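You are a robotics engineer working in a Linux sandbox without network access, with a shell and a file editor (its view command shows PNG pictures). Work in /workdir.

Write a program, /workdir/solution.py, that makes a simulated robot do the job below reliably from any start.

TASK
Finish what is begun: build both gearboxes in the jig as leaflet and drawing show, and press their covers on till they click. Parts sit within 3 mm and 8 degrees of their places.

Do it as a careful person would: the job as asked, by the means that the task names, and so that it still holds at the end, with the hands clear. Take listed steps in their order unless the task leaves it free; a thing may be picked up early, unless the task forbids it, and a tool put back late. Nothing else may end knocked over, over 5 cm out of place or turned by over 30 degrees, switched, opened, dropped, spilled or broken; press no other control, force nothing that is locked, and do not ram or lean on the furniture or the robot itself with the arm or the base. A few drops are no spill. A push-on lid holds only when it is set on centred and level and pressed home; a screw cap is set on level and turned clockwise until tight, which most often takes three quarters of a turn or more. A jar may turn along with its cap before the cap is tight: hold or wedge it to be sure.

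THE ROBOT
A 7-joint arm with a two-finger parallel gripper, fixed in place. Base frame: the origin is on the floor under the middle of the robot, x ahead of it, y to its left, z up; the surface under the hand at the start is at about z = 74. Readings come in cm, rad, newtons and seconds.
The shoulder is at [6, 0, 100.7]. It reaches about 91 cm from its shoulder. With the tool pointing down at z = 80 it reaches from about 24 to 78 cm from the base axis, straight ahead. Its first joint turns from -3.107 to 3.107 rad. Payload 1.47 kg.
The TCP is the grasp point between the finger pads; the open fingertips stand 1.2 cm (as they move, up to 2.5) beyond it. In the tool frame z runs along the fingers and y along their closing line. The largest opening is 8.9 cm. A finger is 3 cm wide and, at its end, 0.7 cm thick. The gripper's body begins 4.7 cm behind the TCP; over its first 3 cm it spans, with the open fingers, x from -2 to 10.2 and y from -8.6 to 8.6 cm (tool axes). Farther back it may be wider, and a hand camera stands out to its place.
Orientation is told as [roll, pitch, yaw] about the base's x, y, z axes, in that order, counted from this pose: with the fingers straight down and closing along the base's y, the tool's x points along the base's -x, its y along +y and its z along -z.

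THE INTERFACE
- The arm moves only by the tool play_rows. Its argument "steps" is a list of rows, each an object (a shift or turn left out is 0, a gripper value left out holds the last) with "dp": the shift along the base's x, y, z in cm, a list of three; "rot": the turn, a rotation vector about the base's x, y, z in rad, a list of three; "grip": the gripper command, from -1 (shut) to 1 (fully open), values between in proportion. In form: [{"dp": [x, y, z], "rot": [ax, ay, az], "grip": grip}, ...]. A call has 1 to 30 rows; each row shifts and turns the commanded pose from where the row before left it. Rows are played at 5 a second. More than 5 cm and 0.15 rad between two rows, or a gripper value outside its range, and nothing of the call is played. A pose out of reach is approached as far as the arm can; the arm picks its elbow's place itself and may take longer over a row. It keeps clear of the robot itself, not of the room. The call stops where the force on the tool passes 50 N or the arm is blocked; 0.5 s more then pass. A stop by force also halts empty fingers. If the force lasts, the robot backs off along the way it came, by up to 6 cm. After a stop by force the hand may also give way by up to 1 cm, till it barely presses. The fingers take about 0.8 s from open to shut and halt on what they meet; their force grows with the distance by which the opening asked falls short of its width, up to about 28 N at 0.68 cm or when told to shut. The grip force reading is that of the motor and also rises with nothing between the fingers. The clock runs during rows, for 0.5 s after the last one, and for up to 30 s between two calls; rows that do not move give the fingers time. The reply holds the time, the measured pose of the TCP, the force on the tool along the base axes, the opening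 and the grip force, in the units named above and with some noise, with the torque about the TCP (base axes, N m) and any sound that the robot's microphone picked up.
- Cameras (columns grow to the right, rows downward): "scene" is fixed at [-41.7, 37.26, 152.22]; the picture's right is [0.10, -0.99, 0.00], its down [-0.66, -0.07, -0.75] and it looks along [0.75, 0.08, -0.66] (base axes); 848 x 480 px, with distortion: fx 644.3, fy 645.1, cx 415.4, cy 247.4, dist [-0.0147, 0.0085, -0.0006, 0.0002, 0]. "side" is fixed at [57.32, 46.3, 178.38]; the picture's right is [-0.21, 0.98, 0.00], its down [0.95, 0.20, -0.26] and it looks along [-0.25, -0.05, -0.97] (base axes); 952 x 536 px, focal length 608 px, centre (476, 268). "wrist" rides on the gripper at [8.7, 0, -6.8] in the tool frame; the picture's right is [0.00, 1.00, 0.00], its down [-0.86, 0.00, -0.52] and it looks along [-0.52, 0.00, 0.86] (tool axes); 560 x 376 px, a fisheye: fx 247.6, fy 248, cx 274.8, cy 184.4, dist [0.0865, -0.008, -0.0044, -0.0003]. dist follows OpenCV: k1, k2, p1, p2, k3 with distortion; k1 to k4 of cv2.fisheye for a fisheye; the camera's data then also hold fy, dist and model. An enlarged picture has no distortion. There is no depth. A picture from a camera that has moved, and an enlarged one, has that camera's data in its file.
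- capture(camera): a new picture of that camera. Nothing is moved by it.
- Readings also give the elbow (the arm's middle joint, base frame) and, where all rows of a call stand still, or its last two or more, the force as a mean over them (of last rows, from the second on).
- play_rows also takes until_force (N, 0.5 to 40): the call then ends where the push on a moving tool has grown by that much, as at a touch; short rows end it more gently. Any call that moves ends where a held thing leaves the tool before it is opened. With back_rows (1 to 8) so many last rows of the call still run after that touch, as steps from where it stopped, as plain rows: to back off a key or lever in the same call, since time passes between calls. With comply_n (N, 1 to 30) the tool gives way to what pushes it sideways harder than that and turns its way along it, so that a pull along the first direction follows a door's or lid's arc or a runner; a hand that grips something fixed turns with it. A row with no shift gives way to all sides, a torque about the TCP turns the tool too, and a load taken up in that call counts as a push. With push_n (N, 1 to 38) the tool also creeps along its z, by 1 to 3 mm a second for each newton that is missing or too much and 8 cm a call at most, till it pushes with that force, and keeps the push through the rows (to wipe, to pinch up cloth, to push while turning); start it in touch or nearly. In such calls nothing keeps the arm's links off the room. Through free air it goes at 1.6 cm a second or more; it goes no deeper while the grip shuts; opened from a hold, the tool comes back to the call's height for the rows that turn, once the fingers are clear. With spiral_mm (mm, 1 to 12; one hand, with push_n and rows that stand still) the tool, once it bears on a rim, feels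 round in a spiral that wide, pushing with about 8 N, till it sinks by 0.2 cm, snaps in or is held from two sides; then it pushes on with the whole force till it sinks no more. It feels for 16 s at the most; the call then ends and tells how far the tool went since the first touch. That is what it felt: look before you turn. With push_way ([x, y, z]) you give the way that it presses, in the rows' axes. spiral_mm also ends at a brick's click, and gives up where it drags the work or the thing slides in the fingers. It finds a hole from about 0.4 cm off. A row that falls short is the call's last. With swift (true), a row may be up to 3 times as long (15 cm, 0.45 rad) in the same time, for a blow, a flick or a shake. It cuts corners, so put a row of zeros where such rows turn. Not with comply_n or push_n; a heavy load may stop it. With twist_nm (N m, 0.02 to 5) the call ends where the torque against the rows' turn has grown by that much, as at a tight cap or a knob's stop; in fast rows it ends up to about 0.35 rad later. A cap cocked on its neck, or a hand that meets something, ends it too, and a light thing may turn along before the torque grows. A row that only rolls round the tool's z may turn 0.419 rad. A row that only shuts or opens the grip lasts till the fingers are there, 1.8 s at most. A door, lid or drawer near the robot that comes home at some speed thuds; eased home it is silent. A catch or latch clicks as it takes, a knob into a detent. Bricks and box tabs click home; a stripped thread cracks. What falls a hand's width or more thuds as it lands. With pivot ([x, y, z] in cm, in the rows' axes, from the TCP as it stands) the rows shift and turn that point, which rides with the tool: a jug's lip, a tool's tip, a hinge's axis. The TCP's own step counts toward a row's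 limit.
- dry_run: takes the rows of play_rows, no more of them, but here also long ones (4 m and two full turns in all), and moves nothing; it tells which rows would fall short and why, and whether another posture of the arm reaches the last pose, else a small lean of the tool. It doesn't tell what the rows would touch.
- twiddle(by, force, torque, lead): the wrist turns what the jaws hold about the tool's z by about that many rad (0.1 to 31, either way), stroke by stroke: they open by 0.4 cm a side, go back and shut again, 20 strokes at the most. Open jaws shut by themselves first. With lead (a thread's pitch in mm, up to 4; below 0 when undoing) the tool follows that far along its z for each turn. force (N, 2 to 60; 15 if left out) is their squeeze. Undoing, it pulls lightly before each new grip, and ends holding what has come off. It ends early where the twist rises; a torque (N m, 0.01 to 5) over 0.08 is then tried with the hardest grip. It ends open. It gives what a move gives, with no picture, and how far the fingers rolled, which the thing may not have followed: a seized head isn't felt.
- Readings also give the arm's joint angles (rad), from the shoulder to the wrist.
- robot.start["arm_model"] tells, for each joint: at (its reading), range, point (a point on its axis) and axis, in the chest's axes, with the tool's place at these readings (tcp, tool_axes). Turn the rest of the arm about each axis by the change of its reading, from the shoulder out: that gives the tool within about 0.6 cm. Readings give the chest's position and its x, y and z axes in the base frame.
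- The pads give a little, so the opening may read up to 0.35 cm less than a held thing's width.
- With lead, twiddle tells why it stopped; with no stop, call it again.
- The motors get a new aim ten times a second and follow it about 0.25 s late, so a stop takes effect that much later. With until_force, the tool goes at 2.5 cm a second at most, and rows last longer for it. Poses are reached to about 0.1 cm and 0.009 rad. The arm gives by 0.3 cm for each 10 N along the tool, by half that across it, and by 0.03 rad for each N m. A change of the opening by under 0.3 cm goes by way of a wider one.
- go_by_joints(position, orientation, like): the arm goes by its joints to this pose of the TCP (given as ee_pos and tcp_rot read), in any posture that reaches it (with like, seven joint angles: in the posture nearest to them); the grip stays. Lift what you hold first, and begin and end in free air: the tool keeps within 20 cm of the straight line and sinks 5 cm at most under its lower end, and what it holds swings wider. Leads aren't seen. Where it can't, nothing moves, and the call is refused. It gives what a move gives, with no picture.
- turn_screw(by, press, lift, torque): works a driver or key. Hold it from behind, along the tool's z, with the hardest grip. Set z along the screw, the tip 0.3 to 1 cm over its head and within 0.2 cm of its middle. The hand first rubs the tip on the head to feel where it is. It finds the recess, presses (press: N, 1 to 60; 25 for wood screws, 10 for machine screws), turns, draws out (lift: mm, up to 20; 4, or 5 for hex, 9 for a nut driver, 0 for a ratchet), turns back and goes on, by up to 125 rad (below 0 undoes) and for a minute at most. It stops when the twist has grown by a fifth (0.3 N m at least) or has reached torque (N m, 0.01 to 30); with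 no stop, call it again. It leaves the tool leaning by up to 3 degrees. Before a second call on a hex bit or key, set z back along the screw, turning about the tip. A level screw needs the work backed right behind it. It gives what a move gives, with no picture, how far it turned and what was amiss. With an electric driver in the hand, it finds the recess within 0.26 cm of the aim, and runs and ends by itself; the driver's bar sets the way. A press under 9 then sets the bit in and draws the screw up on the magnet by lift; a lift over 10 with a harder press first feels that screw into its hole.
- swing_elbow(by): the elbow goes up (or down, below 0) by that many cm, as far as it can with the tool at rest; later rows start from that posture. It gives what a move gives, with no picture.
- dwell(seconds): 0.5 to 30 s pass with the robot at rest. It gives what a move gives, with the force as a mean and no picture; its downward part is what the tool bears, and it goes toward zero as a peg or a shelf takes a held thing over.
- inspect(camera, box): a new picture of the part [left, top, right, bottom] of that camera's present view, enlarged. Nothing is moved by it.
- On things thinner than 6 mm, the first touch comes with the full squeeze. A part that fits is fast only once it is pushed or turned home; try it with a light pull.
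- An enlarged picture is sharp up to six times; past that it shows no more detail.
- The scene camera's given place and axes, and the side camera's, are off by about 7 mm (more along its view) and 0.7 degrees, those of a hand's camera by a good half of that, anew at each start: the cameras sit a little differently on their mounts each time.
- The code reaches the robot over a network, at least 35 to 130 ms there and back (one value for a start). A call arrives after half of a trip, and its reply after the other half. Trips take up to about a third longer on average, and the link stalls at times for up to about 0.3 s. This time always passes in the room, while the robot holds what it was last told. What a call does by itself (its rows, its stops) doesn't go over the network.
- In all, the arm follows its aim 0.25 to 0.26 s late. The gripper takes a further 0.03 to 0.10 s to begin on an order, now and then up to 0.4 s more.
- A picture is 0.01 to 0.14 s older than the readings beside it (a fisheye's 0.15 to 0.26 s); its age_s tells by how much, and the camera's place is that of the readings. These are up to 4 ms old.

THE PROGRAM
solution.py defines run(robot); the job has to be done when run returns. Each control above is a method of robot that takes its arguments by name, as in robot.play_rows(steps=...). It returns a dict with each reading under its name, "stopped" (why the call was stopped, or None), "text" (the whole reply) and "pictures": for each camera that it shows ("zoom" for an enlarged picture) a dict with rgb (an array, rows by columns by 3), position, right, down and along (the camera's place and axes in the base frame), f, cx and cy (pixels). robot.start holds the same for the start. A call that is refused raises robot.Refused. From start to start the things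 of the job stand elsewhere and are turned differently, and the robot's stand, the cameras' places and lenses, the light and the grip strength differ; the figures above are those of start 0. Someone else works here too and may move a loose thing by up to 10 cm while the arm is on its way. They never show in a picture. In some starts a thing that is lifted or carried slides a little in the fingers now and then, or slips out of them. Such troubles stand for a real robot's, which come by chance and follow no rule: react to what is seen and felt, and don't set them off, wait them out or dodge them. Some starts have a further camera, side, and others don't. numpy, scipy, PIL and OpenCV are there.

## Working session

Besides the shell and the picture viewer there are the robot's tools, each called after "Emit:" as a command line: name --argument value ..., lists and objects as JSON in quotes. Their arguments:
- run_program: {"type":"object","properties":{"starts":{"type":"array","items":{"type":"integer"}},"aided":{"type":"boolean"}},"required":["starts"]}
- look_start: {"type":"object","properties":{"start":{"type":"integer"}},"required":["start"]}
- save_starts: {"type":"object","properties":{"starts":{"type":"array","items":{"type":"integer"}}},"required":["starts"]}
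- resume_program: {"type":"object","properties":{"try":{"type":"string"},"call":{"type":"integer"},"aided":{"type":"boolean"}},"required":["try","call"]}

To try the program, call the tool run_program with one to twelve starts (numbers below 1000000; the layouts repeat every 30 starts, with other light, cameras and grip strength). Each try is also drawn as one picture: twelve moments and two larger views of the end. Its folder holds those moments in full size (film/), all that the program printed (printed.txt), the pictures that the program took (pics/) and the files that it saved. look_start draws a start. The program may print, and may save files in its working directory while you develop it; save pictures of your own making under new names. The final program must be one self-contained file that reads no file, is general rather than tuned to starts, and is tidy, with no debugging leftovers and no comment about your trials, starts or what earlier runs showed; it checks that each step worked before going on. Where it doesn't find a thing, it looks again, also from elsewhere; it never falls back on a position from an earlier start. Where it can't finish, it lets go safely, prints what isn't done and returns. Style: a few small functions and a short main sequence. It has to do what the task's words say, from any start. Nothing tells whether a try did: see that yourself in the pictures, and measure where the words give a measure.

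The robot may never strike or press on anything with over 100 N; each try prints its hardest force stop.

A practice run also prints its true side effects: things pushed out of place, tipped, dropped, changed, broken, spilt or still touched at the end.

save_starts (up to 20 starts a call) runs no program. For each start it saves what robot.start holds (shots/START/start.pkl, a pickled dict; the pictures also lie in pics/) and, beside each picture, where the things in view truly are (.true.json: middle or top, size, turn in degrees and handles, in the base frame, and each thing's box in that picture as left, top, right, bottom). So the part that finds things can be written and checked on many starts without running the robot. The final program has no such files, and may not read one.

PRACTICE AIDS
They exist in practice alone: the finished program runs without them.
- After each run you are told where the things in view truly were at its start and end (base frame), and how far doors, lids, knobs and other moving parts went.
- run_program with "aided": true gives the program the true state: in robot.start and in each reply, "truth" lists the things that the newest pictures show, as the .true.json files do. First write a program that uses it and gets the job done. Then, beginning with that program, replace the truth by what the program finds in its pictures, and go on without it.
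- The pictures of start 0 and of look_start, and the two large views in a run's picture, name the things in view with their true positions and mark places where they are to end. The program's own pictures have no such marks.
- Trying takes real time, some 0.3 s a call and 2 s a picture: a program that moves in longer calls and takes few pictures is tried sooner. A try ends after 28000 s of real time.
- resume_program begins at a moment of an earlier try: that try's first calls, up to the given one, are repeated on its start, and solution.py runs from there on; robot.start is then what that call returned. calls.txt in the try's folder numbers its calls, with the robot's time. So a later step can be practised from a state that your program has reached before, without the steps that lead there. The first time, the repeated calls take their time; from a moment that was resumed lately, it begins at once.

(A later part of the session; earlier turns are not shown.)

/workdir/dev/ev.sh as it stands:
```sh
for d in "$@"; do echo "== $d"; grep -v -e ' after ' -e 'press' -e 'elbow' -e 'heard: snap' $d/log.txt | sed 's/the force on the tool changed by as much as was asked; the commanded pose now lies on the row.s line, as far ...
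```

View /workdir/v/a.jpg

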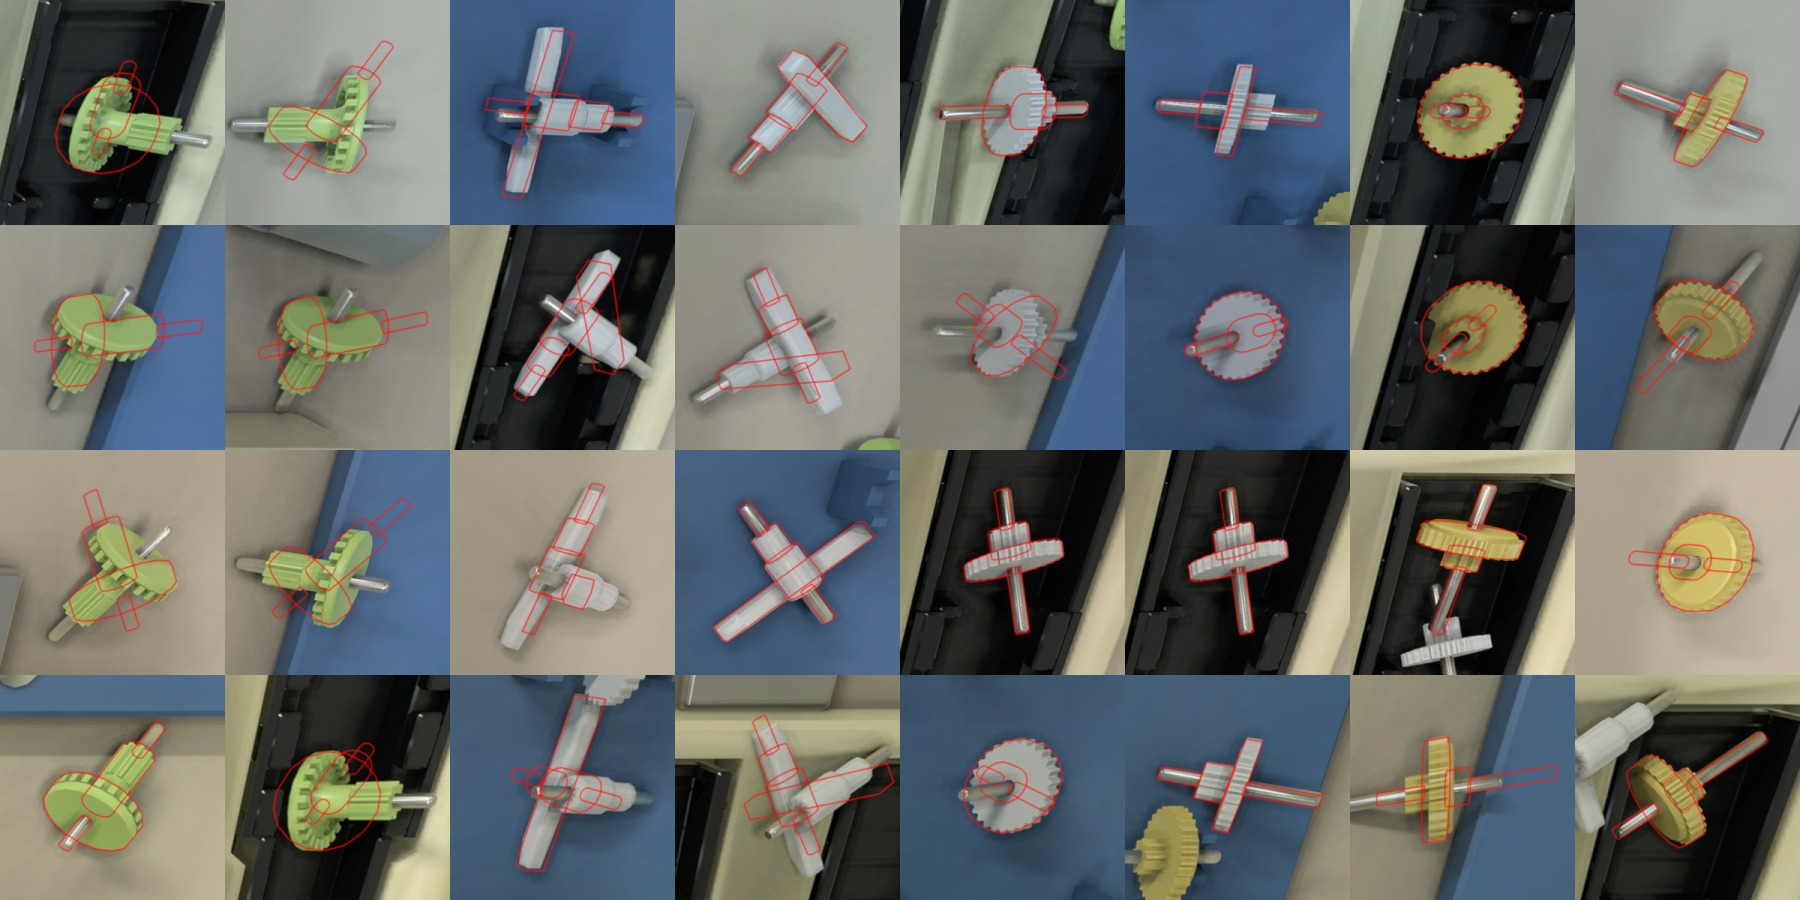

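```bash
cd /workdir && cat src/10_base.py
```

```text
"""Builds both slide gearboxes in the jig, in the leaflet's order, and presses their covers on.

Lengths are in cm, angles in rad. A fixture's frame has x along the gearbox (from the motor to the
rack), y away from the robot and z up. The hand's frame is the base frame while the tool points
down unturned: the camera is on its -x side and the fingers close along its y.
"""
import itertools

import cv2
import numpy as np
from scipy import ndimage
from scipy.optimize import least_squares, minimize
from scipy.spatial.transform import Rotation

UP = np.array([0.0, 0.0, 1.0])
SHOULDER = np.array([6.0, 0.0, 100.7])
TABLE_Z = 74.0
FULL_OPENING = 8.9

TRAY_SIZE = (18.8, 11.0)
TRAY_TOP = 0.6
TRAY_SCREWS = np.array([[x, y, 0.7] for x in (-8.8, 8.8) for y in (-4.9, 4.9)])


class Trouble(Exception):
    """A step can't be finished."""


# ---------------------------------------------------------------- poses and pictures

class Pose:
    """A rigid placement: origin p and axes R."""

    def __init__(self, p=(0, 0, 0), R=np.eye(3)):
        self.p, self.R = np.array(p, float), R

    @staticmethod
    def of(x=0.0, y=0.0, z=0.0, roll=0.0, pitch=0.0, yaw=0.0):
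        return Pose((x, y, z), Rotation.from_euler("xyz", (roll, pitch, yaw)).as_matrix())

    def __call__(self, points):
        return np.asarray(points, float) @ self.R.T + self.p

    def __matmul__(self, other):
        return Pose(self(other.p), self.R @ other.R)

    def inverse(self):
        return Pose(-self.p @ self.R, self.R.T)

    def shifted(self, by):
        return Pose(self.p + by, self.R)

    def at_height(self, z):
        return Pose((*self.p[:2], z), self.R)

    def nudged(self, by):
        """Shifted by by[:3] and turned about its origin by by[3:], both in base axes."""
        return Pose(self.p + by[:3], Rotation.from_rotvec(by[3:]).as_matrix() @ self.R)

    def minus(self, other):
        """The nudge that leads from other to this pose."""
        return np.r_[self.p - other.p, Rotation.from_matrix(self.R @ other.R.T).as_rotvec()]

    @property
    def yaw(self):
        return np.arctan2(self.R[1, 0] - self.R[0, 1], self.R[0, 0] + self.R[1, 1])


class View:
    """A picture with its camera; fix corrects the camera's given place on its mount."""

    def __init__(self, picture, fix=Pose()):
        self.picture, self.rgb = picture, picture["rgb"]
        axes = np.array([picture[k] for k in ("right", "down", "along")]).T
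        self.camera = Pose(picture["position"], Rotation.from_matrix(axes).as_matrix()) @ fix
        self.focal = np.array([picture["f"], picture.get("fy", picture["f"])])
        self.centre = np.array([picture["cx"], picture["cy"]])

    def project(self, points):
        q = (points - self.camera.p) @ self.camera.R
        if self.picture.get("model") != "fisheye":
            return self.centre + self.focal * q[..., :2] / np.maximum(q[..., 2:], 1e-3)
        radius = np.hypot(q[..., :1], q[..., 1:2]) + 1e-9
        angle = np.arctan2(radius, q[..., 2:])
        angle = angle * np.polyval([*self.picture["dist"][::-1], 1], np.minimum(angle, 1.4) ** 2)
        return self.centre + self.focal * q[..., :2] * angle / radius

    def sample(self, points, image=None):
        """The picture's values at a grid of points; zero outside the picture."""
        image = self.rgb.astype(np.float32) if image is None else image
        return cv2.remap(image, self.project(points).astype(np.float32), None, cv2.INTER_LINEAR)


class Sheet:
    """A grid of points on the x-y plane of a frame, to draw pictures to scale on."""

    def __init__(self, frame, size, step):
        self.frame, self.step = frame, step
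        x, y = (np.arange(-round(s / 2 / step), round(s / 2 / step) + 1) * step for s in size)
        self.corner = np.array([x[0], y[0]])
        self.points = frame(np.dstack([*np.meshgrid(x, y), np.zeros((len(y), len(x)))]))

    def pose(self, cell, turn=0.0):
        return self.frame @ Pose.of(*(self.corner + np.array(cell) * self.step), yaw=turn)

    def cells(self, points):
        return (self.frame.inverse()(points)[..., :2] - self.corner) / self.step


def blueness(rgb):
    return np.log((rgb[..., 2] + 4) / (rgb[..., 0] + 4))


def outlines(mask):
    return cv2.findContours(mask.astype(np.uint8), cv2.RETR_EXTERNAL, cv2.CHAIN_APPROX_NONE)[0]


def long_box(outline):
    """Middle, length, width and direction of the smallest rectangle round an outline."""
    middle, (length, width), turn = cv2.minAreaRect(outline)
    if length < width:
        length, width, turn = width, length, turn + 90
    return middle, length, width, np.radians(turn)


# ---------------------------------------------------------------- the hand

def tip_depth(opening):
    """How far the fingertips stand below the TCP at this opening."""
    return 5.5 * np.sqrt(1 - (opening / 11 - 0.148) ** 2) - 3.0


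def wrapped(angle):
    return (angle + np.pi) % (2 * np.pi) - np.pi


def bearing(pose):
    return np.arctan2(pose.p[1], pose.p[0] - SHOULDER[0])


def wrist_yaw(pose):
    """The pose's yaw, counted within the one full turn that the last joint has there."""
    return bearing(pose) - (bearing(pose) - pose.yaw) % (2 * np.pi)


class Hand:
    """Moves the hand and takes its pictures."""

    def __init__(self, robot):
        self.robot, self.reading = robot, robot.start
        self.sag, self.opening, self.sounds = np.zeros(6), FULL_OPENING, []
        self.lens, self.fix = robot.start["pictures"]["wrist"], Pose()
        self.mount = self.pose.inverse() @ View(self.lens).camera
        self.take_stock()

    @property
    def pose(self):
        return Pose.of(*self.reading["ee_pos"], *self.reading["tcp_rot"])

    @property
    def width(self):
        return self.reading["grip_width"]

    def take_stock(self):
        """Takes the present pose as the one that the next row starts from."""
        joints, self.aim = self.reading["joint angles"], self.pose
        rough = bearing(self.aim) - np.pi - joints[6]
        self.yaw = rough + wrapped(self.aim.yaw - rough)

    def row(self, nudge=np.zeros(6)):
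        grip = float(np.clip(2 * self.opening / FULL_OPENING - 1, -1, 1))
        return {"dp": nudge[:3].tolist(), "rot": nudge[3:].tolist(), "grip": grip}

    def play(self, rows, **options):
        """Plays rows; tells whether all of them ran."""
        for first in range(0, len(rows), 30):
            self.reading = self.robot.play_rows(steps=rows[first:first + 30], **options)
            self.sounds += [line for line in self.reading["text"].splitlines() if line.startswith("heard")]
            if self.reading["stopped"] or "out of reach" in self.reading["text"]:
                self.take_stock()
                return False
        return True

    def rows_to(self, goal, step):
        """Rows along the straight line to goal, turning the way that the last joint allows."""
        goal = goal.nudged(-self.sag)
        start, first_yaw, last_yaw = self.aim, self.yaw, wrist_yaw(goal)
        leans = [Rotation.from_matrix(p.R @ Pose.of(yaw=-p.yaw).R).as_rotvec() for p in (start, goal)]
        turn = abs(last_yaw - first_yaw) + np.linalg.norm(leans[1] - leans[0])
        count = int(max(np.linalg.norm(goal.p - start.p) / step, turn / 0.14) - 1e-3) + 1
        rows = []
        for t in np.arange(1, count + 1) / count:
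            self.yaw = first_yaw + t * (last_yaw - first_yaw)
            upright = Pose.of(*(start.p + t * (goal.p - start.p)), yaw=self.yaw)
            pose = upright.nudged(np.r_[0, 0, 0, leans[0] + t * (leans[1] - leans[0])])
            rows.append(self.row(pose.minus(self.aim)))
            self.aim = pose
        return rows

    def go(self, *poses, step=4.5, **options):
        """Goes through the poses with a short rest at each; tells whether nothing stopped it."""
        rows = []
        for pose in poses:
            rows += self.rows_to(pose, step) + [self.row()]
        return self.play(rows, **options)

    def settle(self, goal, tolerance=(0.04, 0.03, 0.04)):
        """Comes down on goal again and again, till it is met within the tolerance (hand axes)."""
        for count in range(1, 9):
            miss = self.pose.minus(goal)
            if (np.abs(miss[:3] @ goal.R) < tolerance).all() and np.abs(miss[3:]).max() < 0.01:
                return True
            self.sag += (self.pose.minus(self.aim) - self.sag) / (count + 0.2)
            if not self.play(self.rows_to(goal.shifted(0.4 * UP), 1) + self.rows_to(goal, 1) + [self.row()]):
                return False
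        return np.abs(self.pose.minus(goal)[:3]).max() < 0.1

    def open_to(self, opening):
        self.opening = opening
        self.play([self.row()] * 3)

    def look(self):
        self.reading = self.robot.dwell(seconds=0.5)
        return View(self.robot.capture(camera="wrist")["pictures"]["wrist"], self.fix)

    def zoom(self, points):
        """An enlarged picture of the part of the hand camera's view that holds these points."""
        self.reading = self.robot.dwell(seconds=1)
        lens = View(self.lens)
        lens.camera = self.pose @ self.mount @ self.fix
        pixels = np.clip(lens.project(points), 0, lens.rgb.shape[1::-1])
        low, high = pixels.min(0), pixels.max(0)
        half = max(45, (high - low).max() / 2 + 4)
        box = np.r_[(low + high) / 2 - half, (low + high) / 2 + half]
        box = np.clip(box, 0, lens.rgb.shape[1::-1] * 2).astype(int).tolist()
        return View(self.robot.inspect(camera="wrist", box=box)["pictures"]["zoom"], self.fix)


def block(length, width, bottom, top, x=0.0, y=0.0):
    """The corners of an upright box."""
    return np.array(list(itertools.product((x - length / 2, x + length / 2),
                                           (y - width / 2, y + width / 2), (bottom, top))))


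def spot_tray(view):
    """The misfit and rough frame of the blue patch that is most like the tray."""
    sheet = Sheet(Pose((40, 10, TABLE_Z + TRAY_TOP)), (110, 170), 0.3)
    blue = ndimage.binary_closing(blueness(view.sample(sheet.points)) > 0.38)
    best = (np.inf, None)
    for outline in outlines(blue):
        middle, length, width, turn = long_box(outline)
        misfit = np.abs(np.array([length, width]) * sheet.step / TRAY_SIZE - 1).sum()
        misfit += 1 - cv2.contourArea(outline) / max(length * width, 1)
        if misfit < best[0]:
            frame = sheet.pose(middle, turn).at_height(TABLE_Z)
            faces_robot = frame.R[:, 1] @ (frame.p - SHOULDER) < 0
            best = (misfit, frame @ Pose.of(yaw=np.pi * faces_robot))
    return best
```

```bash
cd /workdir && cat src/15_models.py src/20_calibrate.py src/30_fit.py
```

```text
# ---------------------------------------------------------------- the things

def box(x, y, z):
    """The corners of a box, from its spans."""
    return np.array(list(itertools.product(x, y, z)), float)


def drum(diameter, span, axis=1, flats=9.0):
    """The corners of a cylinder round the x or y axis, perhaps cut flat above and below."""
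    angles = np.linspace(0, 2 * np.pi, 16, endpoint=False)
    ring = diameter / 2 * np.c_[np.cos(angles), np.sin(angles)]
    ring[:, 1] = np.clip(ring[:, 1], -flats / 2, flats / 2)
    return np.vstack([np.insert(ring, axis, end, axis=1) for end in span])


def axle(*hub):
    return [("steel", drum(0.18, (-1.1, hub[0]))), ("steel", drum(0.18, (hub[1], 1.1)))]


class Shape:
    """A thing made of convex pieces, each given by its colour and corners; the first is the most telling."""

    def __init__(self, *pieces):
        self.colours, corners = zip(*pieces)
        self.corners = np.vstack(corners)
        self.splits = np.cumsum([len(c) for c in corners])[:-1]
        self.middles = np.array([c.mean(0) for c in corners])
        self.radius = np.linalg.norm(self.corners, axis=1).max()


MOTOR = Shape(("blue", drum(1.94, (-1.38, -0.95), 0, 1.5)), ("blue", drum(0.9, (-1.58, -1.38), 0)),
              ("grey", drum(1.94, (-0.95, 0.95), 0, 1.5)), ("white", drum(0.55, (1.15, 1.58), 0)))
CROWN = Shape(("green", drum(1.4, (0.34, 0.6))), ("green", drum(0.5, (-0.6, 0.34))), *axle(-0.6, 0.6))
PAWL = Shape(("white", box((-1.25, 1.15), (-0.5, -0.22), (-0.55, -0.25))),
             ("white", drum(0.52, (-0.5, 0.15))), ("white", drum(0.4, (0.15, 0.58))), *axle(-0.5, 0.58))
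STEP = Shape(("white", drum(1.3, (-0.1, 0.12))), ("white", drum(0.52, (0.12, 0.52))), *axle(-0.1, 0.52))
CAM = Shape(("yellow", drum(1.42, (0.2, 0.48))), ("yellow", drum(0.5, (-0.08, 0.2))), *axle(-0.08, 0.48))
RACK = Shape(("grey", box((-0.6, 1.9), (-0.075, 0.595), (-0.3, 0.15))),
             ("dark", box((-2.3, -0.6), (-0.075, 0.595), (-0.3, 0.15))),
             ("white", box((1.9, 2.3), (-0.05, 0.57), (-0.3, 0.15))),
             ("grey", box((1.15, 1.85), (-0.6, -0.075), (-0.3, 0.3))))
COVER = Shape(("dark", box((-5.7, 2.08), (-1.3, 1.3), (-0.5, 0.5))), ("dark", box((2.08, 5.7), (-1, 1), (-0.5, 0.5))))
HOUSING = Shape(*[("housing", box(*spans)) for spans in (
    ((-5.58, 2.08), (-1.3, 1.3), (1.97, 2)), ((2.08, 5.7), (-1, 1), (1.07, 1.1)),
    ((-5.7, -5.58), (-1.3, -1.05), (1.97, 2)), ((-5.7, -5.58), (1.05, 1.3), (1.97, 2)),
    ((2.08, 5.7), (0.78, 1), (1.1, 2)), ((2.08, 4.6), (-1, -0.78), (1.1, 2)))])

# Ranges of yellowness, greenness and brightness (logarithms, with the table's colour as the gauge).
COLOURS = {"table": ((0.13, 0.5), (-0.16, 0.04), (-2.0, 0.9)), "housing": ((-9, 0.22), (-9, 9), (-9, 9)),
           "white": ((-0.3, 0.13), (-0.1, 0.12), (-0.7, 9)), "steel": ((-0.35, 0.15), (-0.1, 0.15), (-1.1, 9)),
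           "grey": ((-0.35, 0.14), (-0.1, 0.2), (-1.5, 9)), "dark": ((-0.35, 0.14), (-9, 9), (-9, 9)),
           "green": ((0.45, 9), (0.06, 9), (-1.6, 9)), "yellow": ((0.6, 9), (-0.3, 0.03), (-0.95, 9)),
           "blue": ((-9, -0.95), (-9, 9), (-9, 9))}
COLOUR_BLUR = np.array([0.05, 0.04, 0.25], np.float32)
TABLE_TINT = np.array([1.1, 1.03, 0.92], np.float32)
TONE_AXES = np.array([[0.5, -1, 1 / 3], [1, 1, 1 / 3], [-1.5, 0, 1 / 3]], np.float32)


def screw_pixels(view, tray):
    """Pairs of a screw's place on the tray and its pixel, for the screws that show clearly."""
    sheet = Sheet(tray.shifted(TRAY_SCREWS[0, 2] * UP), np.add(TRAY_SIZE, 3), 0.025)
    blue = cv2.GaussianBlur(blueness(view.sample(sheet.points)), None, 1)
    labels, _ = ndimage.label(blue < np.median(blue[blue > 0.38]) - 0.25)
    pairs = []
    for label, area in enumerate(np.bincount(labels.ravel()) * sheet.step ** 2):
        if 0.2 < area < 0.55:
            middle, axes, _ = cv2.fitEllipse(cv2.convexHull(outlines(labels == label)[0]))
            spot = sheet.pose(middle).p
            gaps = np.linalg.norm(tray(TRAY_SCREWS) - spot, axis=1)
            if gaps.min() < 1.3 and max(axes) < 1.35 * min(axes):
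                pairs.append((TRAY_SCREWS[gaps.argmin()], view.project(spot)))
    return pairs


def solve_mount(views, tray):
    """The hand camera's true place on its mount and the tray's frame, from views of its screws."""
    sightings = [(view, *pair) for view in views for pair in screw_pixels(view, tray)]
    if len(sightings) < 12:
        return None

    def unpack(x):
        return Pose().nudged(x[:6]), tray @ Pose.of(x[6], x[7], yaw=x[8])

    def misses(x):
        fix, frame = unpack(x)
        return np.concatenate([View(view.picture, fix).project(frame(screw)) - pixel
                               for view, screw, pixel in sightings])

    result = least_squares(misses, np.zeros(9), loss="soft_l1")
    return unpack(result.x) if np.median(np.abs(result.fun)) < 1.5 else None


# ---------------------------------------------------------------- seeing things

class Sight:
    """A view, read as how well each pixel matches each colour: from -1 to 1, and 0 where it can't tell."""

    def __init__(self, view, table_colour, size=1.0):
        self.view, self.size, self.maps = view, size, {}
        rgb = cv2.resize(view.rgb.astype(np.float32), None, fx=size, fy=size, interpolation=cv2.INTER_AREA)
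        self.tones = np.log(rgb / table_colour * TABLE_TINT + 0.03) @ TONE_AXES
        self.telling = np.ones(rgb.shape[:2], np.float32)

    def __getitem__(self, colour):
        if colour not in self.maps:
            low, high = np.array(COLOURS[colour], np.float32).T
            margin = np.minimum(self.tones - low, high - self.tones) / COLOUR_BLUR
            self.maps[colour] = np.clip(margin.min(2), -1, 1) * self.telling
        return self.maps[colour]

    def pixels(self, points):
        return (self.view.project(points) + 0.5) * self.size - 0.5

    def draw(self, shape, pose, border=0):
        """A window on the picture and, in it, the number (from 1) of the piece that each pixel shows."""
        pixels = self.pixels(pose(shape.corners))
        low = np.clip(pixels.min(0) - border, 0, np.subtract(self.telling.shape[::-1], 1)).astype(int)
        high = np.clip(pixels.max(0) + border + 2, low + 1, self.telling.shape[::-1]).astype(int)
        labels = np.zeros((high - low)[::-1], np.uint8)
        pieces = np.split(((pixels - low) * 16).astype(np.int32), shape.splits)
        for piece in np.argsort(-np.linalg.norm(pose(shape.middles) - self.view.camera.p, axis=1)):
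            cv2.fillConvexPoly(labels, cv2.convexHull(pieces[piece]), int(piece) + 1, cv2.LINE_8, 4)
        return np.s_[low[1]:high[1], low[0]:high[0]], labels

    def ignore(self, shape, pose):
        window, labels = self.draw(shape, pose, 2)
        self.telling[window][cv2.dilate(labels, None) > 0] = 0
        self.maps = {}

    def match(self, shape, pose):
        """The summed match of the pixels that the shape covers at this pose."""
        window, labels = self.draw(shape, pose)
        return sum(self[colour][window][labels == piece].sum() for piece, colour in enumerate(shape.colours, 1))

    def likeness(self, shape, pose):
        """1 if the colours are right all over the shape and stop at its outline."""
        window, labels = self.draw(shape, pose, 8)
        inside, weight = labels > 0, self.telling[window]
        rim = ndimage.binary_dilation(inside, iterations=6) & ~ndimage.binary_dilation(inside, iterations=2)
        return min(self.match(shape, pose) / (weight[inside].sum() + 9),
                   0.3 - self[shape.colours[0]][window][rim].sum() / (weight[rim].sum() + 9))


FLAT, FREE = [0, 1, 5], [0, 1, 2, 3, 4, 5]


def fit(sights, shape, pose, freedoms, reach=0.3, trials=300):
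    """The match and the pose nearby at which the shape matches the sights best."""
    scale = np.eye(6)[freedoms] * np.r_[1, 1, 1, [1 / shape.radius] * 3]

    def misfit(x):
        return -sum(sight.match(shape, pose.nudged(x @ scale)) for sight in sights)

    simplex = np.vstack([np.zeros(len(scale)), reach * np.eye(len(scale))])
    result = minimize(misfit, simplex[0], method="Nelder-Mead",
                      options=dict(initial_simplex=simplex, maxfev=trials, xatol=0.004, fatol=np.inf))
    return -result.fun, pose.nudged(result.x @ scale)


def best_fit(sights, shape, guesses, freedoms):
    """Fits ever fewer of the guesses ever more finely; gives the best one's likeness and pose."""
    fits = [(sum(sight.match(shape, pose) for sight in sights), pose) for pose in guesses]
    for keep, reach, trials in ((2 * len(freedoms), 0.4, 15), (3, -0.25, 40), (1, 0.1, 60), (1, -0.05, 60)):
        fits = sorted(fits, key=lambda pair: -pair[0])[:keep]
        fits = [fit(sights, shape, pose, freedoms, reach, trials * len(freedoms)) for _, pose in fits]
    pose = fits[0][1]
    return np.mean([sight.likeness(shape, pose) for sight in sights]), pose


def guesses_at(spot, shape, rolls=(0,)):
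    """Poses all round that put the shape's first piece on the spot."""
    turns = [Pose.of(roll=roll, yaw=yaw) for roll in rolls for yaw in np.radians(range(0, 360, 15))]
    return [turn.shifted(spot - turn(shape.middles[0])) for turn in turns]
```

```bash
cd /workdir; ls dev runs; nproc; free -g
```

```text
dev:
aided1.py
cal3.pkl
cal9.pkl
corr3.npy
ev.sh
ev2.sh
exp_cal.py
exp_drop.py
geo.py
lay.py
ld.py
lib0.py
lib1.py
mont.py
ov.py
rec.py
t_cal.py
t_cal2.py
t_col.py
t_col2.py
t_fit1.py

runs:
003_start7
004_start3
005_start3
006_start3
007_start3
008_start3
009_start0
009_start12
009_start20
009_start21
009_start22
009_start24
009_start27
009_start9
010_start1
010_start2
010_start20
010_start4
011_start10
011_start11
011_start13
011_start14
011_start15
011_start16
011_start5
011_start7
011_start8
011_start9
012_start10
012_start15
012_start7
013_start24
013_start27
013_start9
014_start13
014_start19
014_start2
014_start4
2
               total        used        free      shared  buff/cache   available
Mem:               3           0           3           0           0           3
Swap:              0           0           0
```

```bash
cd /workdir && cat dev/rec.py dev/ld.py dev/ov.py dev/mont.py dev/t_fit1.py
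```

```text
class Recorder:
    def __init__(s, robot):
        import pickle, time
        s.r, s.start, s.Refused, s.n = robot, robot.start, robot.Refused, 0
        s.f = open('rec.pkl', 'wb'); s.pickle = pickle; s.tag = ''; s.out = open('log.txt', 'w'); s.last = robot.start
    def log(s, *a): print(f'[{s.n} {s.last.get("time", 0):.0f}s]', *a, file=s.out, flush=True)
    def __getattr__(s, name):
        def call(**k):
            r = getattr(s.r, name)(**k); s.n += 1
            if 'ee_pos' in r: s.last = r
            if r.get('pictures'): s.lastpic = r
            d = {a: b for a, b in r.items() if a != 'pictures'}
            pics = {c: {a: b for a, b in p.items() if a != 'rgb'} for c, p in r.get('pictures', {}).items()}
            s.pickle.dump(dict(n=s.n, name=name, args=k, reply=d, pics=pics, tag=s.tag, pose=(s.last['ee_pos'], s.last['tcp_rot'], s.last['grip_width'])), s.f); s.f.flush()
            if name == 'play_rows' and (r['stopped'] or 'heard' in r['text']):
                s.log('   #', r['stopped'], [l for l in r['text'].splitlines() if 'heard' in l], r['ee_pos'], r['grip_width'])
            return r
        return call
import pickle,glob,json,cv2,numpy as np,os
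def load(run):
    R=[]
    with open(run+'/rec.pkl','rb') as f:
        while True:
            try: R.append(pickle.load(f))
            except EOFError: break
    files=[x for x in sorted(glob.glob(run+'/pics/*.png'),key=lambda x:int(os.path.basename(x).split('_')[0])) if not os.path.basename(x).startswith('000_')]
    k=0
    for r in R:
        for c,p in r['pics'].items():
            r['file']=files[k]; k+=1; r['pic']=Lazy(p); r['pic'].file=r['file']
    return R
class Lazy(dict):
    def __missing__(s,k):
        if k!='rgb': raise KeyError(k)
        s[k]=cv2.imread(s.file)[...,::-1].copy(); return s[k]
def mod():
    import types
    m=types.ModuleType('m'); src=''.join(open(f).read() for f in sorted(glob.glob('/workdir/src/*.py')))
    open('/tmp/all.py','w').write(src); exec(compile(src,'/tmp/all.py','exec'),m.__dict__); return m
import cv2,numpy as np
def overlay(m,view,shape,pose,scale=1,crop=None,img=None):
    im=view.rgb[...,::-1].copy() if img is None else img
    if scale!=1 and img is None: im=cv2.resize(im,None,fx=scale,fy=scale,interpolation=cv2.INTER_CUBIC)
    for c,v in shape:
        p=(view.project(pose(v))+.5)*scale-.5
        cv2.polylines(im,[cv2.convexHull((p*16).astype(np.int32))],True,(0,0,255),1,cv2.LINE_AA,4)
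    if crop:
        c=(view.project(pose.p)+.5)*scale; im=cv2.getRectSubPix(im,(crop,crop),(float(round(c[0])),float(round(c[1]))))
    return im
def cal(m,run):
    import pickle; a=pickle.load(open(run+'/cal.pkl','rb')); return m.Pose(a[0],a[1]),m.Pose(a[2],a[3])
def pieces(shape): return list(zip(shape.colours,np.split(shape.corners,shape.splits)))
def tablecol(m,view,tray):
    sh=m.Sheet(tray@m.Pose.of(0,-11),(20,8),.2); px=view.sample(sh.points).reshape(-1,3); return np.median(px[px.sum(1)>0],0)
import cv2,numpy as np,sys,glob
def mont(files,out,cols=3,scale=1.0,gamma=1.0):
    ims=[cv2.imread(x) if isinstance(x,str) else x for x in files]
    h=max(i.shape[0] for i in ims);w=max(i.shape[1] for i in ims)
    ims=[cv2.copyMakeBorder(i,0,h-i.shape[0],0,w-i.shape[1],0) for i in ims]
    while len(ims)%cols: ims.append(np.zeros_like(ims[0]))
    m=np.vstack([np.hstack(ims[i:i+cols]) for i in range(0,len(ims),cols)])
    if scale!=1: m=cv2.resize(m,None,fx=scale,fy=scale,interpolation=cv2.INTER_AREA if scale<1 else cv2.INTER_CUBIC)
    if gamma!=1: m=(255*(m/255.)**gamma).astype(np.uint8)
    cv2.imwrite(out,m,[1,92])
if __name__=='__main__':
    mont(sys.argv[5:],sys.argv[1],int(sys.argv[2]),float(sys.argv[3]),float(sys.argv[4]))
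import sys,time; sys.path.insert(0,'dev')
from ld import *; from mont import mont; from ov import *; from lay import *
np.set_printoptions(precision=2,suppress=True,linewidth=200)
m=mod(); ims=[]; SH={'crown wheel':m.CROWN,'stop pawl':m.PAWL,'step wheel':m.STEP,'cam wheel':m.CAM}
for s in map(int,sys.argv[1:]):
    run=f'runs/014_start{s}'; R=load(run); fix,tray=cal(m,run); P=[r for r in R if 'file' in r]
    ref=tablecol(m,m.View([r for r in P if r['tag']=='over'][1]['pic'],fix),tray)
    for name,u in zip(SH,(-6.6,-2.2,2.2,6.6)):
        S=[m.Sight(m.View(r['pic'],fix),ref,.4) for r in P if r['tag']=='fork '+name]; t0=time.time()
        q,p=m.best_fit(S[:1],SH[name],[tray@m.Pose.of(u,-2.4,1.6)],m.FLAT); q2,p2=m.best_fit(S,SH[name],[tray@m.Pose.of(u,-2.4,1.6)],m.FREE)
        print(s,name,round(q,2),(tray.inverse()@p).minus(m.Pose.of(u,-2.4,1.6))[[0,1,5]],round(q2,2),(tray.inverse()@p2).minus(m.Pose.of(u,-2.4,1.6)),round(time.time()-t0,1))
    D=[r for r in P if r['tag'].startswith('drop')]
    for i in range(0,len(D),3):
        name=D[i]['tag'][5:]; S=[m.Sight(m.View(r['pic'],fix),ref,.4) for r in D[i:i+3]]; t0=time.time()
        c=m.Pose.of(*D[i]['pose'][0],*D[i]['pose'][1])((-8.7,0,-5.5))
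        t=min([t for t in D[i]['reply']['truth'] if t['name']==name],key=lambda t:np.linalg.norm(t['centre']-c))
        q,p=m.best_fit(S,SH[name],m.guesses_at(c+[.2,-.2,.2],SH[name],np.radians(range(0,360,30))),m.FREE)
        ax=p.R[:,1]
        print(s,name,round(q,2),p.p-t['centre'],'tilt',round(np.degrees(np.arccos(ax[2]))),t['tilt'],'up',p.R[2,2].round(2),round(time.time()-t0,1))
        ims.append(overlay(m,S[2].view,pieces(SH[name]),p,1,300))
mont(ims,'v/a.jpg',8,.75,0.8)
```

```bash
cd /workdir && cat dev/aided1.py dev/exp_drop.py dev/ev2.sh
```

```text
def run(robot):
    np.set_printoptions(precision=2, suppress=True, linewidth=200)
    truth = robot.start['truth']; robot = Recorder(robot); h = Hand(robot); L = robot.log
    def tp(t): return Pose.of(*t['centre'], yaw=np.radians(t['yaw']))
    def see(points=None):
        if points is None: h.look()
        else: h.zoom(points)
        return robot.lastpic['truth']
    def near(T, name, p): 
        c = [t for t in T if t['name'] == name]
        return min(c, key=lambda t: np.linalg.norm(np.array(t['centre']) - p)) if c else None
    H = [t for t in truth if t['name'] == 'housing half']
    jig = Pose.of(*np.mean([t['centre'] for t in H], 0)[:2], 74, yaw=np.radians(H[0]['yaw']))
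    inv = jig.inverse()
    def travel(goal, z=83):
        a, b = inv(h.aim.p), inv(goal.p)
        up = h.aim.at_height(max(z, min(h.aim.p[2], 100)))
        if abs(wrist_yaw(goal) - h.yaw) > .3:
            ok = h.go(up, Pose(jig((a[0], min(a[1], -5), up.p[2] - 74)), h.aim.R), Pose(jig((b[0], min(b[1], -5), z - 74)), goal.R), goal.at_height(z))
        else: ok = h.go(up, goal.at_height(z))
        if not ok: L('travel stopped', h.reading['joint angles'])
        return ok
    h.opening = 3; travel(jig @ Pose.of(0, -5, 0), 92)
    def posture():
        q = h.reading['joint angles']
        if abs(q[2]) < .7: return
        p = Pose(jig((inv(h.aim.p)[0], -8, 16)), h.aim.R); h.go(p); q = h.reading['joint angles']
        h.reading = robot.go_by_joints(position=p.p.tolist(), orientation=Rotation.from_matrix(p.R).as_euler('xyz').tolist(), like=[bearing(p), 0, 0, 2, 0, 1, bearing(p) - h.yaw - np.pi])
        L('posture', q, h.reading['joint angles'], h.pose.minus(p)); h.take_stock()
    posture()
    # name: grip offset (x, y), tip z, open, shut, release, seat u, v
    K = {'can motor': (-.3, 0, 74.5, 3.2, 1.4, 2.6, -3.85, 0), 'crown wheel': (0, 0, 75.0, 3, 1.8, 2.7, -1.73, 0), 'stop pawl': (0, 0, 75.0, 3, 1.8, 2.7, .23, 0),
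         'step wheel': (0, 0, 75.0, 3, 1.8, 2.7, -.76, 0), 'cam wheel': (0, 0, 75.0, 3, 1.8, 2.7, 1.25, 0),
         'slide rack': (-.6, .26, 74.15, 2.2, .2, 1.3, 4.31, -.06), 'housing cover': (-.5, 0, 74.35, 4, 1.8, 3.4, 0, 0)}
    def report(T, box, tag):
        b = tp(near(T, 'housing half', box.p)); out = []
        for t in T:
            q = b.inverse()(t['centre'])
            if t['name'] in K and abs(q[1]) < 1.8 and abs(q[0]) < 7:
                k = K[t['name']]; out.append(f"{t['name'][:5]} {q[0]-k[6]:.2f} {q[1]-k[7]:.2f} z{t['centre'][2]} y{t['yaw']-np.degrees(jig.yaw):.0f} t{t['tilt']}")
        L('   ', tag, inv(b.p)[:2], ' | '.join(out))
    for name, k in K.items():
        for t, box in zip([t for t in truth if t['name'] == name], H):
            box = tp(box); part = tp(t)
            if name == 'stop pawl': part = part @ Pose.of(0.05)
            if np.hypot(part.p[0] - 6, part.p[1]) > 71: L('skip far', name); continue
            flip = 0 if 'wheel' in name or 'pawl' in name else np.pi * ((inv @ part).R[1, 0] < 0)
            grip = Pose.of(k[0], k[1], 0, yaw=flip)
            h.opening = k[3]; posture()
            for _ in range(3):
                g = (part @ grip).at_height(k[2] + 2.49); travel(g)
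                t2 = near(see(), name, part.p)
                if t2 and np.linalg.norm(np.array(t2['centre']) - t['centre']) > .3: L('MOVED', t, t2); t = t2; part = tp(t)
                else: break
            if not (h.go(g.shifted(2 * UP)) and h.go(g, step=.5, until_force=8)): L('blocked', name); continue
            h.settle(g); e = h.pose.minus(g)[:3] @ g.R
            h.opening = k[4]; h.play([h.row()] * 5); w0 = h.width; hold = h.pose.inverse() @ part
            def inhand(tag):
                t3 = near(see(h.pose(block(3, 3, -3, -2))), name, h.pose(hold.p))
                if t3 is None: L('  LOST', tag, h.width); return
                q = h.pose.inverse() @ tp(t3); d = q.p - hold.p + [.05 * (name == 'stop pawl'), 0, 0]
                if np.abs(d).max() > .12 or abs(h.width - w0) > .05 or t3['tilt'] != t['tilt']: L('  SLID', tag, d, round(np.degrees(wrapped(q.yaw - hold.yaw))), t3['tilt'], h.width)
            L(name, 'grip', w0, e)
            h.go(g.shifted(1.5 * UP), step=.5); h.go(g.at_height(83)); inhand('lifted')
            seat = box @ Pose.of(k[6], k[7]); goal = (seat @ hold.inverse()).at_height(76.08 + 2.49 + (name == 'housing cover') * .8)
            travel(goal, 82); robot.tag = 'housing'
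            box = tp(near(see(box(block(12, 3, .6, .6))), 'housing half', box.p)); robot.tag = ''
            seat = box @ Pose.of(k[6], k[7]); goal = (seat @ hold.inverse()).at_height(goal.p[2])
            if h.width < w0 - .3: L('  DROPPED', h.width); see(); continue
            h.go(goal.shifted(1 * UP)); h.go(goal, step=.4, until_force=5); h.settle(goal); inhand('at seat')
            if name == 'housing cover':
                h.go(goal.shifted(-1 * UP), step=.1, until_force=4); L('  press', h.pose.p[2], h.sounds[-2:])
                h.go(h.aim.shifted(-1 * UP), step=.1, until_force=12); L('  press', h.pose.p[2], h.sounds[-2:])
            h.open_to(k[5]); h.go(h.aim.at_height(83)); robot.tag = 'after'
            report(see(box(block(12, 3, .6, .6))), box, 'after'); robot.tag = ''
    h.go(h.aim.at_height(92))


def run(robot):
    np.set_printoptions(precision=2, suppress=True, linewidth=200)
    import pickle
    truth = robot.start['truth']; robot = Recorder(robot); h = Hand(robot); L = robot.log
    misfit, tray = min((spot_tray(View(p)) for p in robot.start['pictures'].values()), key=lambda x: x[0])
    h.opening = 3.0
    h.go(Pose((tray @ Pose.of(0, -5)).at_height(h.pose.p[2]).p), tray @ Pose.of(3, -2, 18))
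    robot.tag = 'first'; misfit, tray = spot_tray(h.look()); V = []; robot.tag = 'cal'
    for yaw, s in ((np.pi, -1), (0, 1)):
        h.go(Pose(tray((8, -8, 14)), h.aim.R), tray @ Pose.of(8, -8, 14, yaw=yaw))
        for U in (-8.8 * s, 8.8 * s):
            for d, z in ((0, 11), (6, 7)):
                h.go(tray @ Pose.of(U + s * d, -1, z, yaw=yaw)); V.append(h.zoom(tray(block(1.5, 11.5, .6, .6, x=U))))
    h.fix, tray = solve_mount(V, tray); pickle.dump((h.fix.p, h.fix.R, tray.p, tray.R), open('cal.pkl', 'wb'))
    robot.tag = 'over'
    for x in (-12, 10, 32, 50): h.go(tray @ Pose.of(x, -8, 18)); h.look()
    def views(c, tag):
        robot.tag = tag
        for x, y, z in ((8.7, 0, 5.5), (1, 0, 6), (6, -7, 5.5)):
            h.go(Pose(c, tray.R) @ Pose.of(x, y, z)); h.zoom(c + block(3, 3, -1, 1))
    rng = np.random.default_rng(int(tray.p[0] * 100))
    W = list(zip(('crown wheel', 'stop pawl', 'step wheel', 'cam wheel'), (-6.6, -2.2, 2.2, 6.6)))
    for name, u in W: views(tray((u, -2.5, 1.6)), 'fork ' + name)
    jig = tray @ Pose.of(21.38, -3.54)
    spots = [tray((-4.4, -.5, 0)), tray((4.5, 0, 0)), tray((12, -1, 0)), tray((-3, -8, 0)), tray((5, -8, 0)), jig((-2, 2.2, 0)), jig((1, -2, 0)), jig((-4, 0, 0))]
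    jobs = [(n, u, v) for n, u in W for v in (-2.5, 2.5)]; order = rng.permutation(8)
    for (name, u, v), k in zip(jobs, order):
        g = tray @ Pose.of(u, v, 1.6 - .5 + 2.49); h.opening = 3
        h.go(g.at_height(83), g.shifted(UP)); h.go(g, step=.5, until_force=6); h.settle(g)
        h.opening = 1.8; h.play([h.row()] * 5); h.go(g.shifted(UP), step=.5); h.go(g.at_height(80.5))
        a = Pose(spots[k], tray.R).at_height(80.5); rows = h.rows_to(a, 3); h.opening = 2.8
        rows[-1]['grip'] = h.row()['grip']; h.play(rows + [h.row()] * 5); h.go(a.at_height(88)); robot.tag = 'where'; h.look()
        T = [t for t in robot.lastpic['truth'] if t['name'] == name]
        if not T: L(name, k, 'not seen'); continue
        t = min(T, key=lambda t: np.linalg.norm(np.array(t['centre'][:2]) - a.p[:2]))
        L(name, k, tray.inverse()(spots[k]), '->', tray.inverse()(t['centre']), 'yaw', t['yaw'] - round(np.degrees(tray.yaw)), 'tilt', t['tilt'])
        views(np.array(t['centre']), 'drop ' + name)
bash dev/ev.sh "$@" | grep -v 'housing cover grip' | grep -v -E 'SLID.*\[ ?-?0\.0?[0-9]? +-?0\.0?[0-9]? +-?0\.0?[0-9]? ?\] -?[01] (89|91|1|0) ' | awk '/grip/{last=$0; next} {if(last!=""){print last; last=""} print}'
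```

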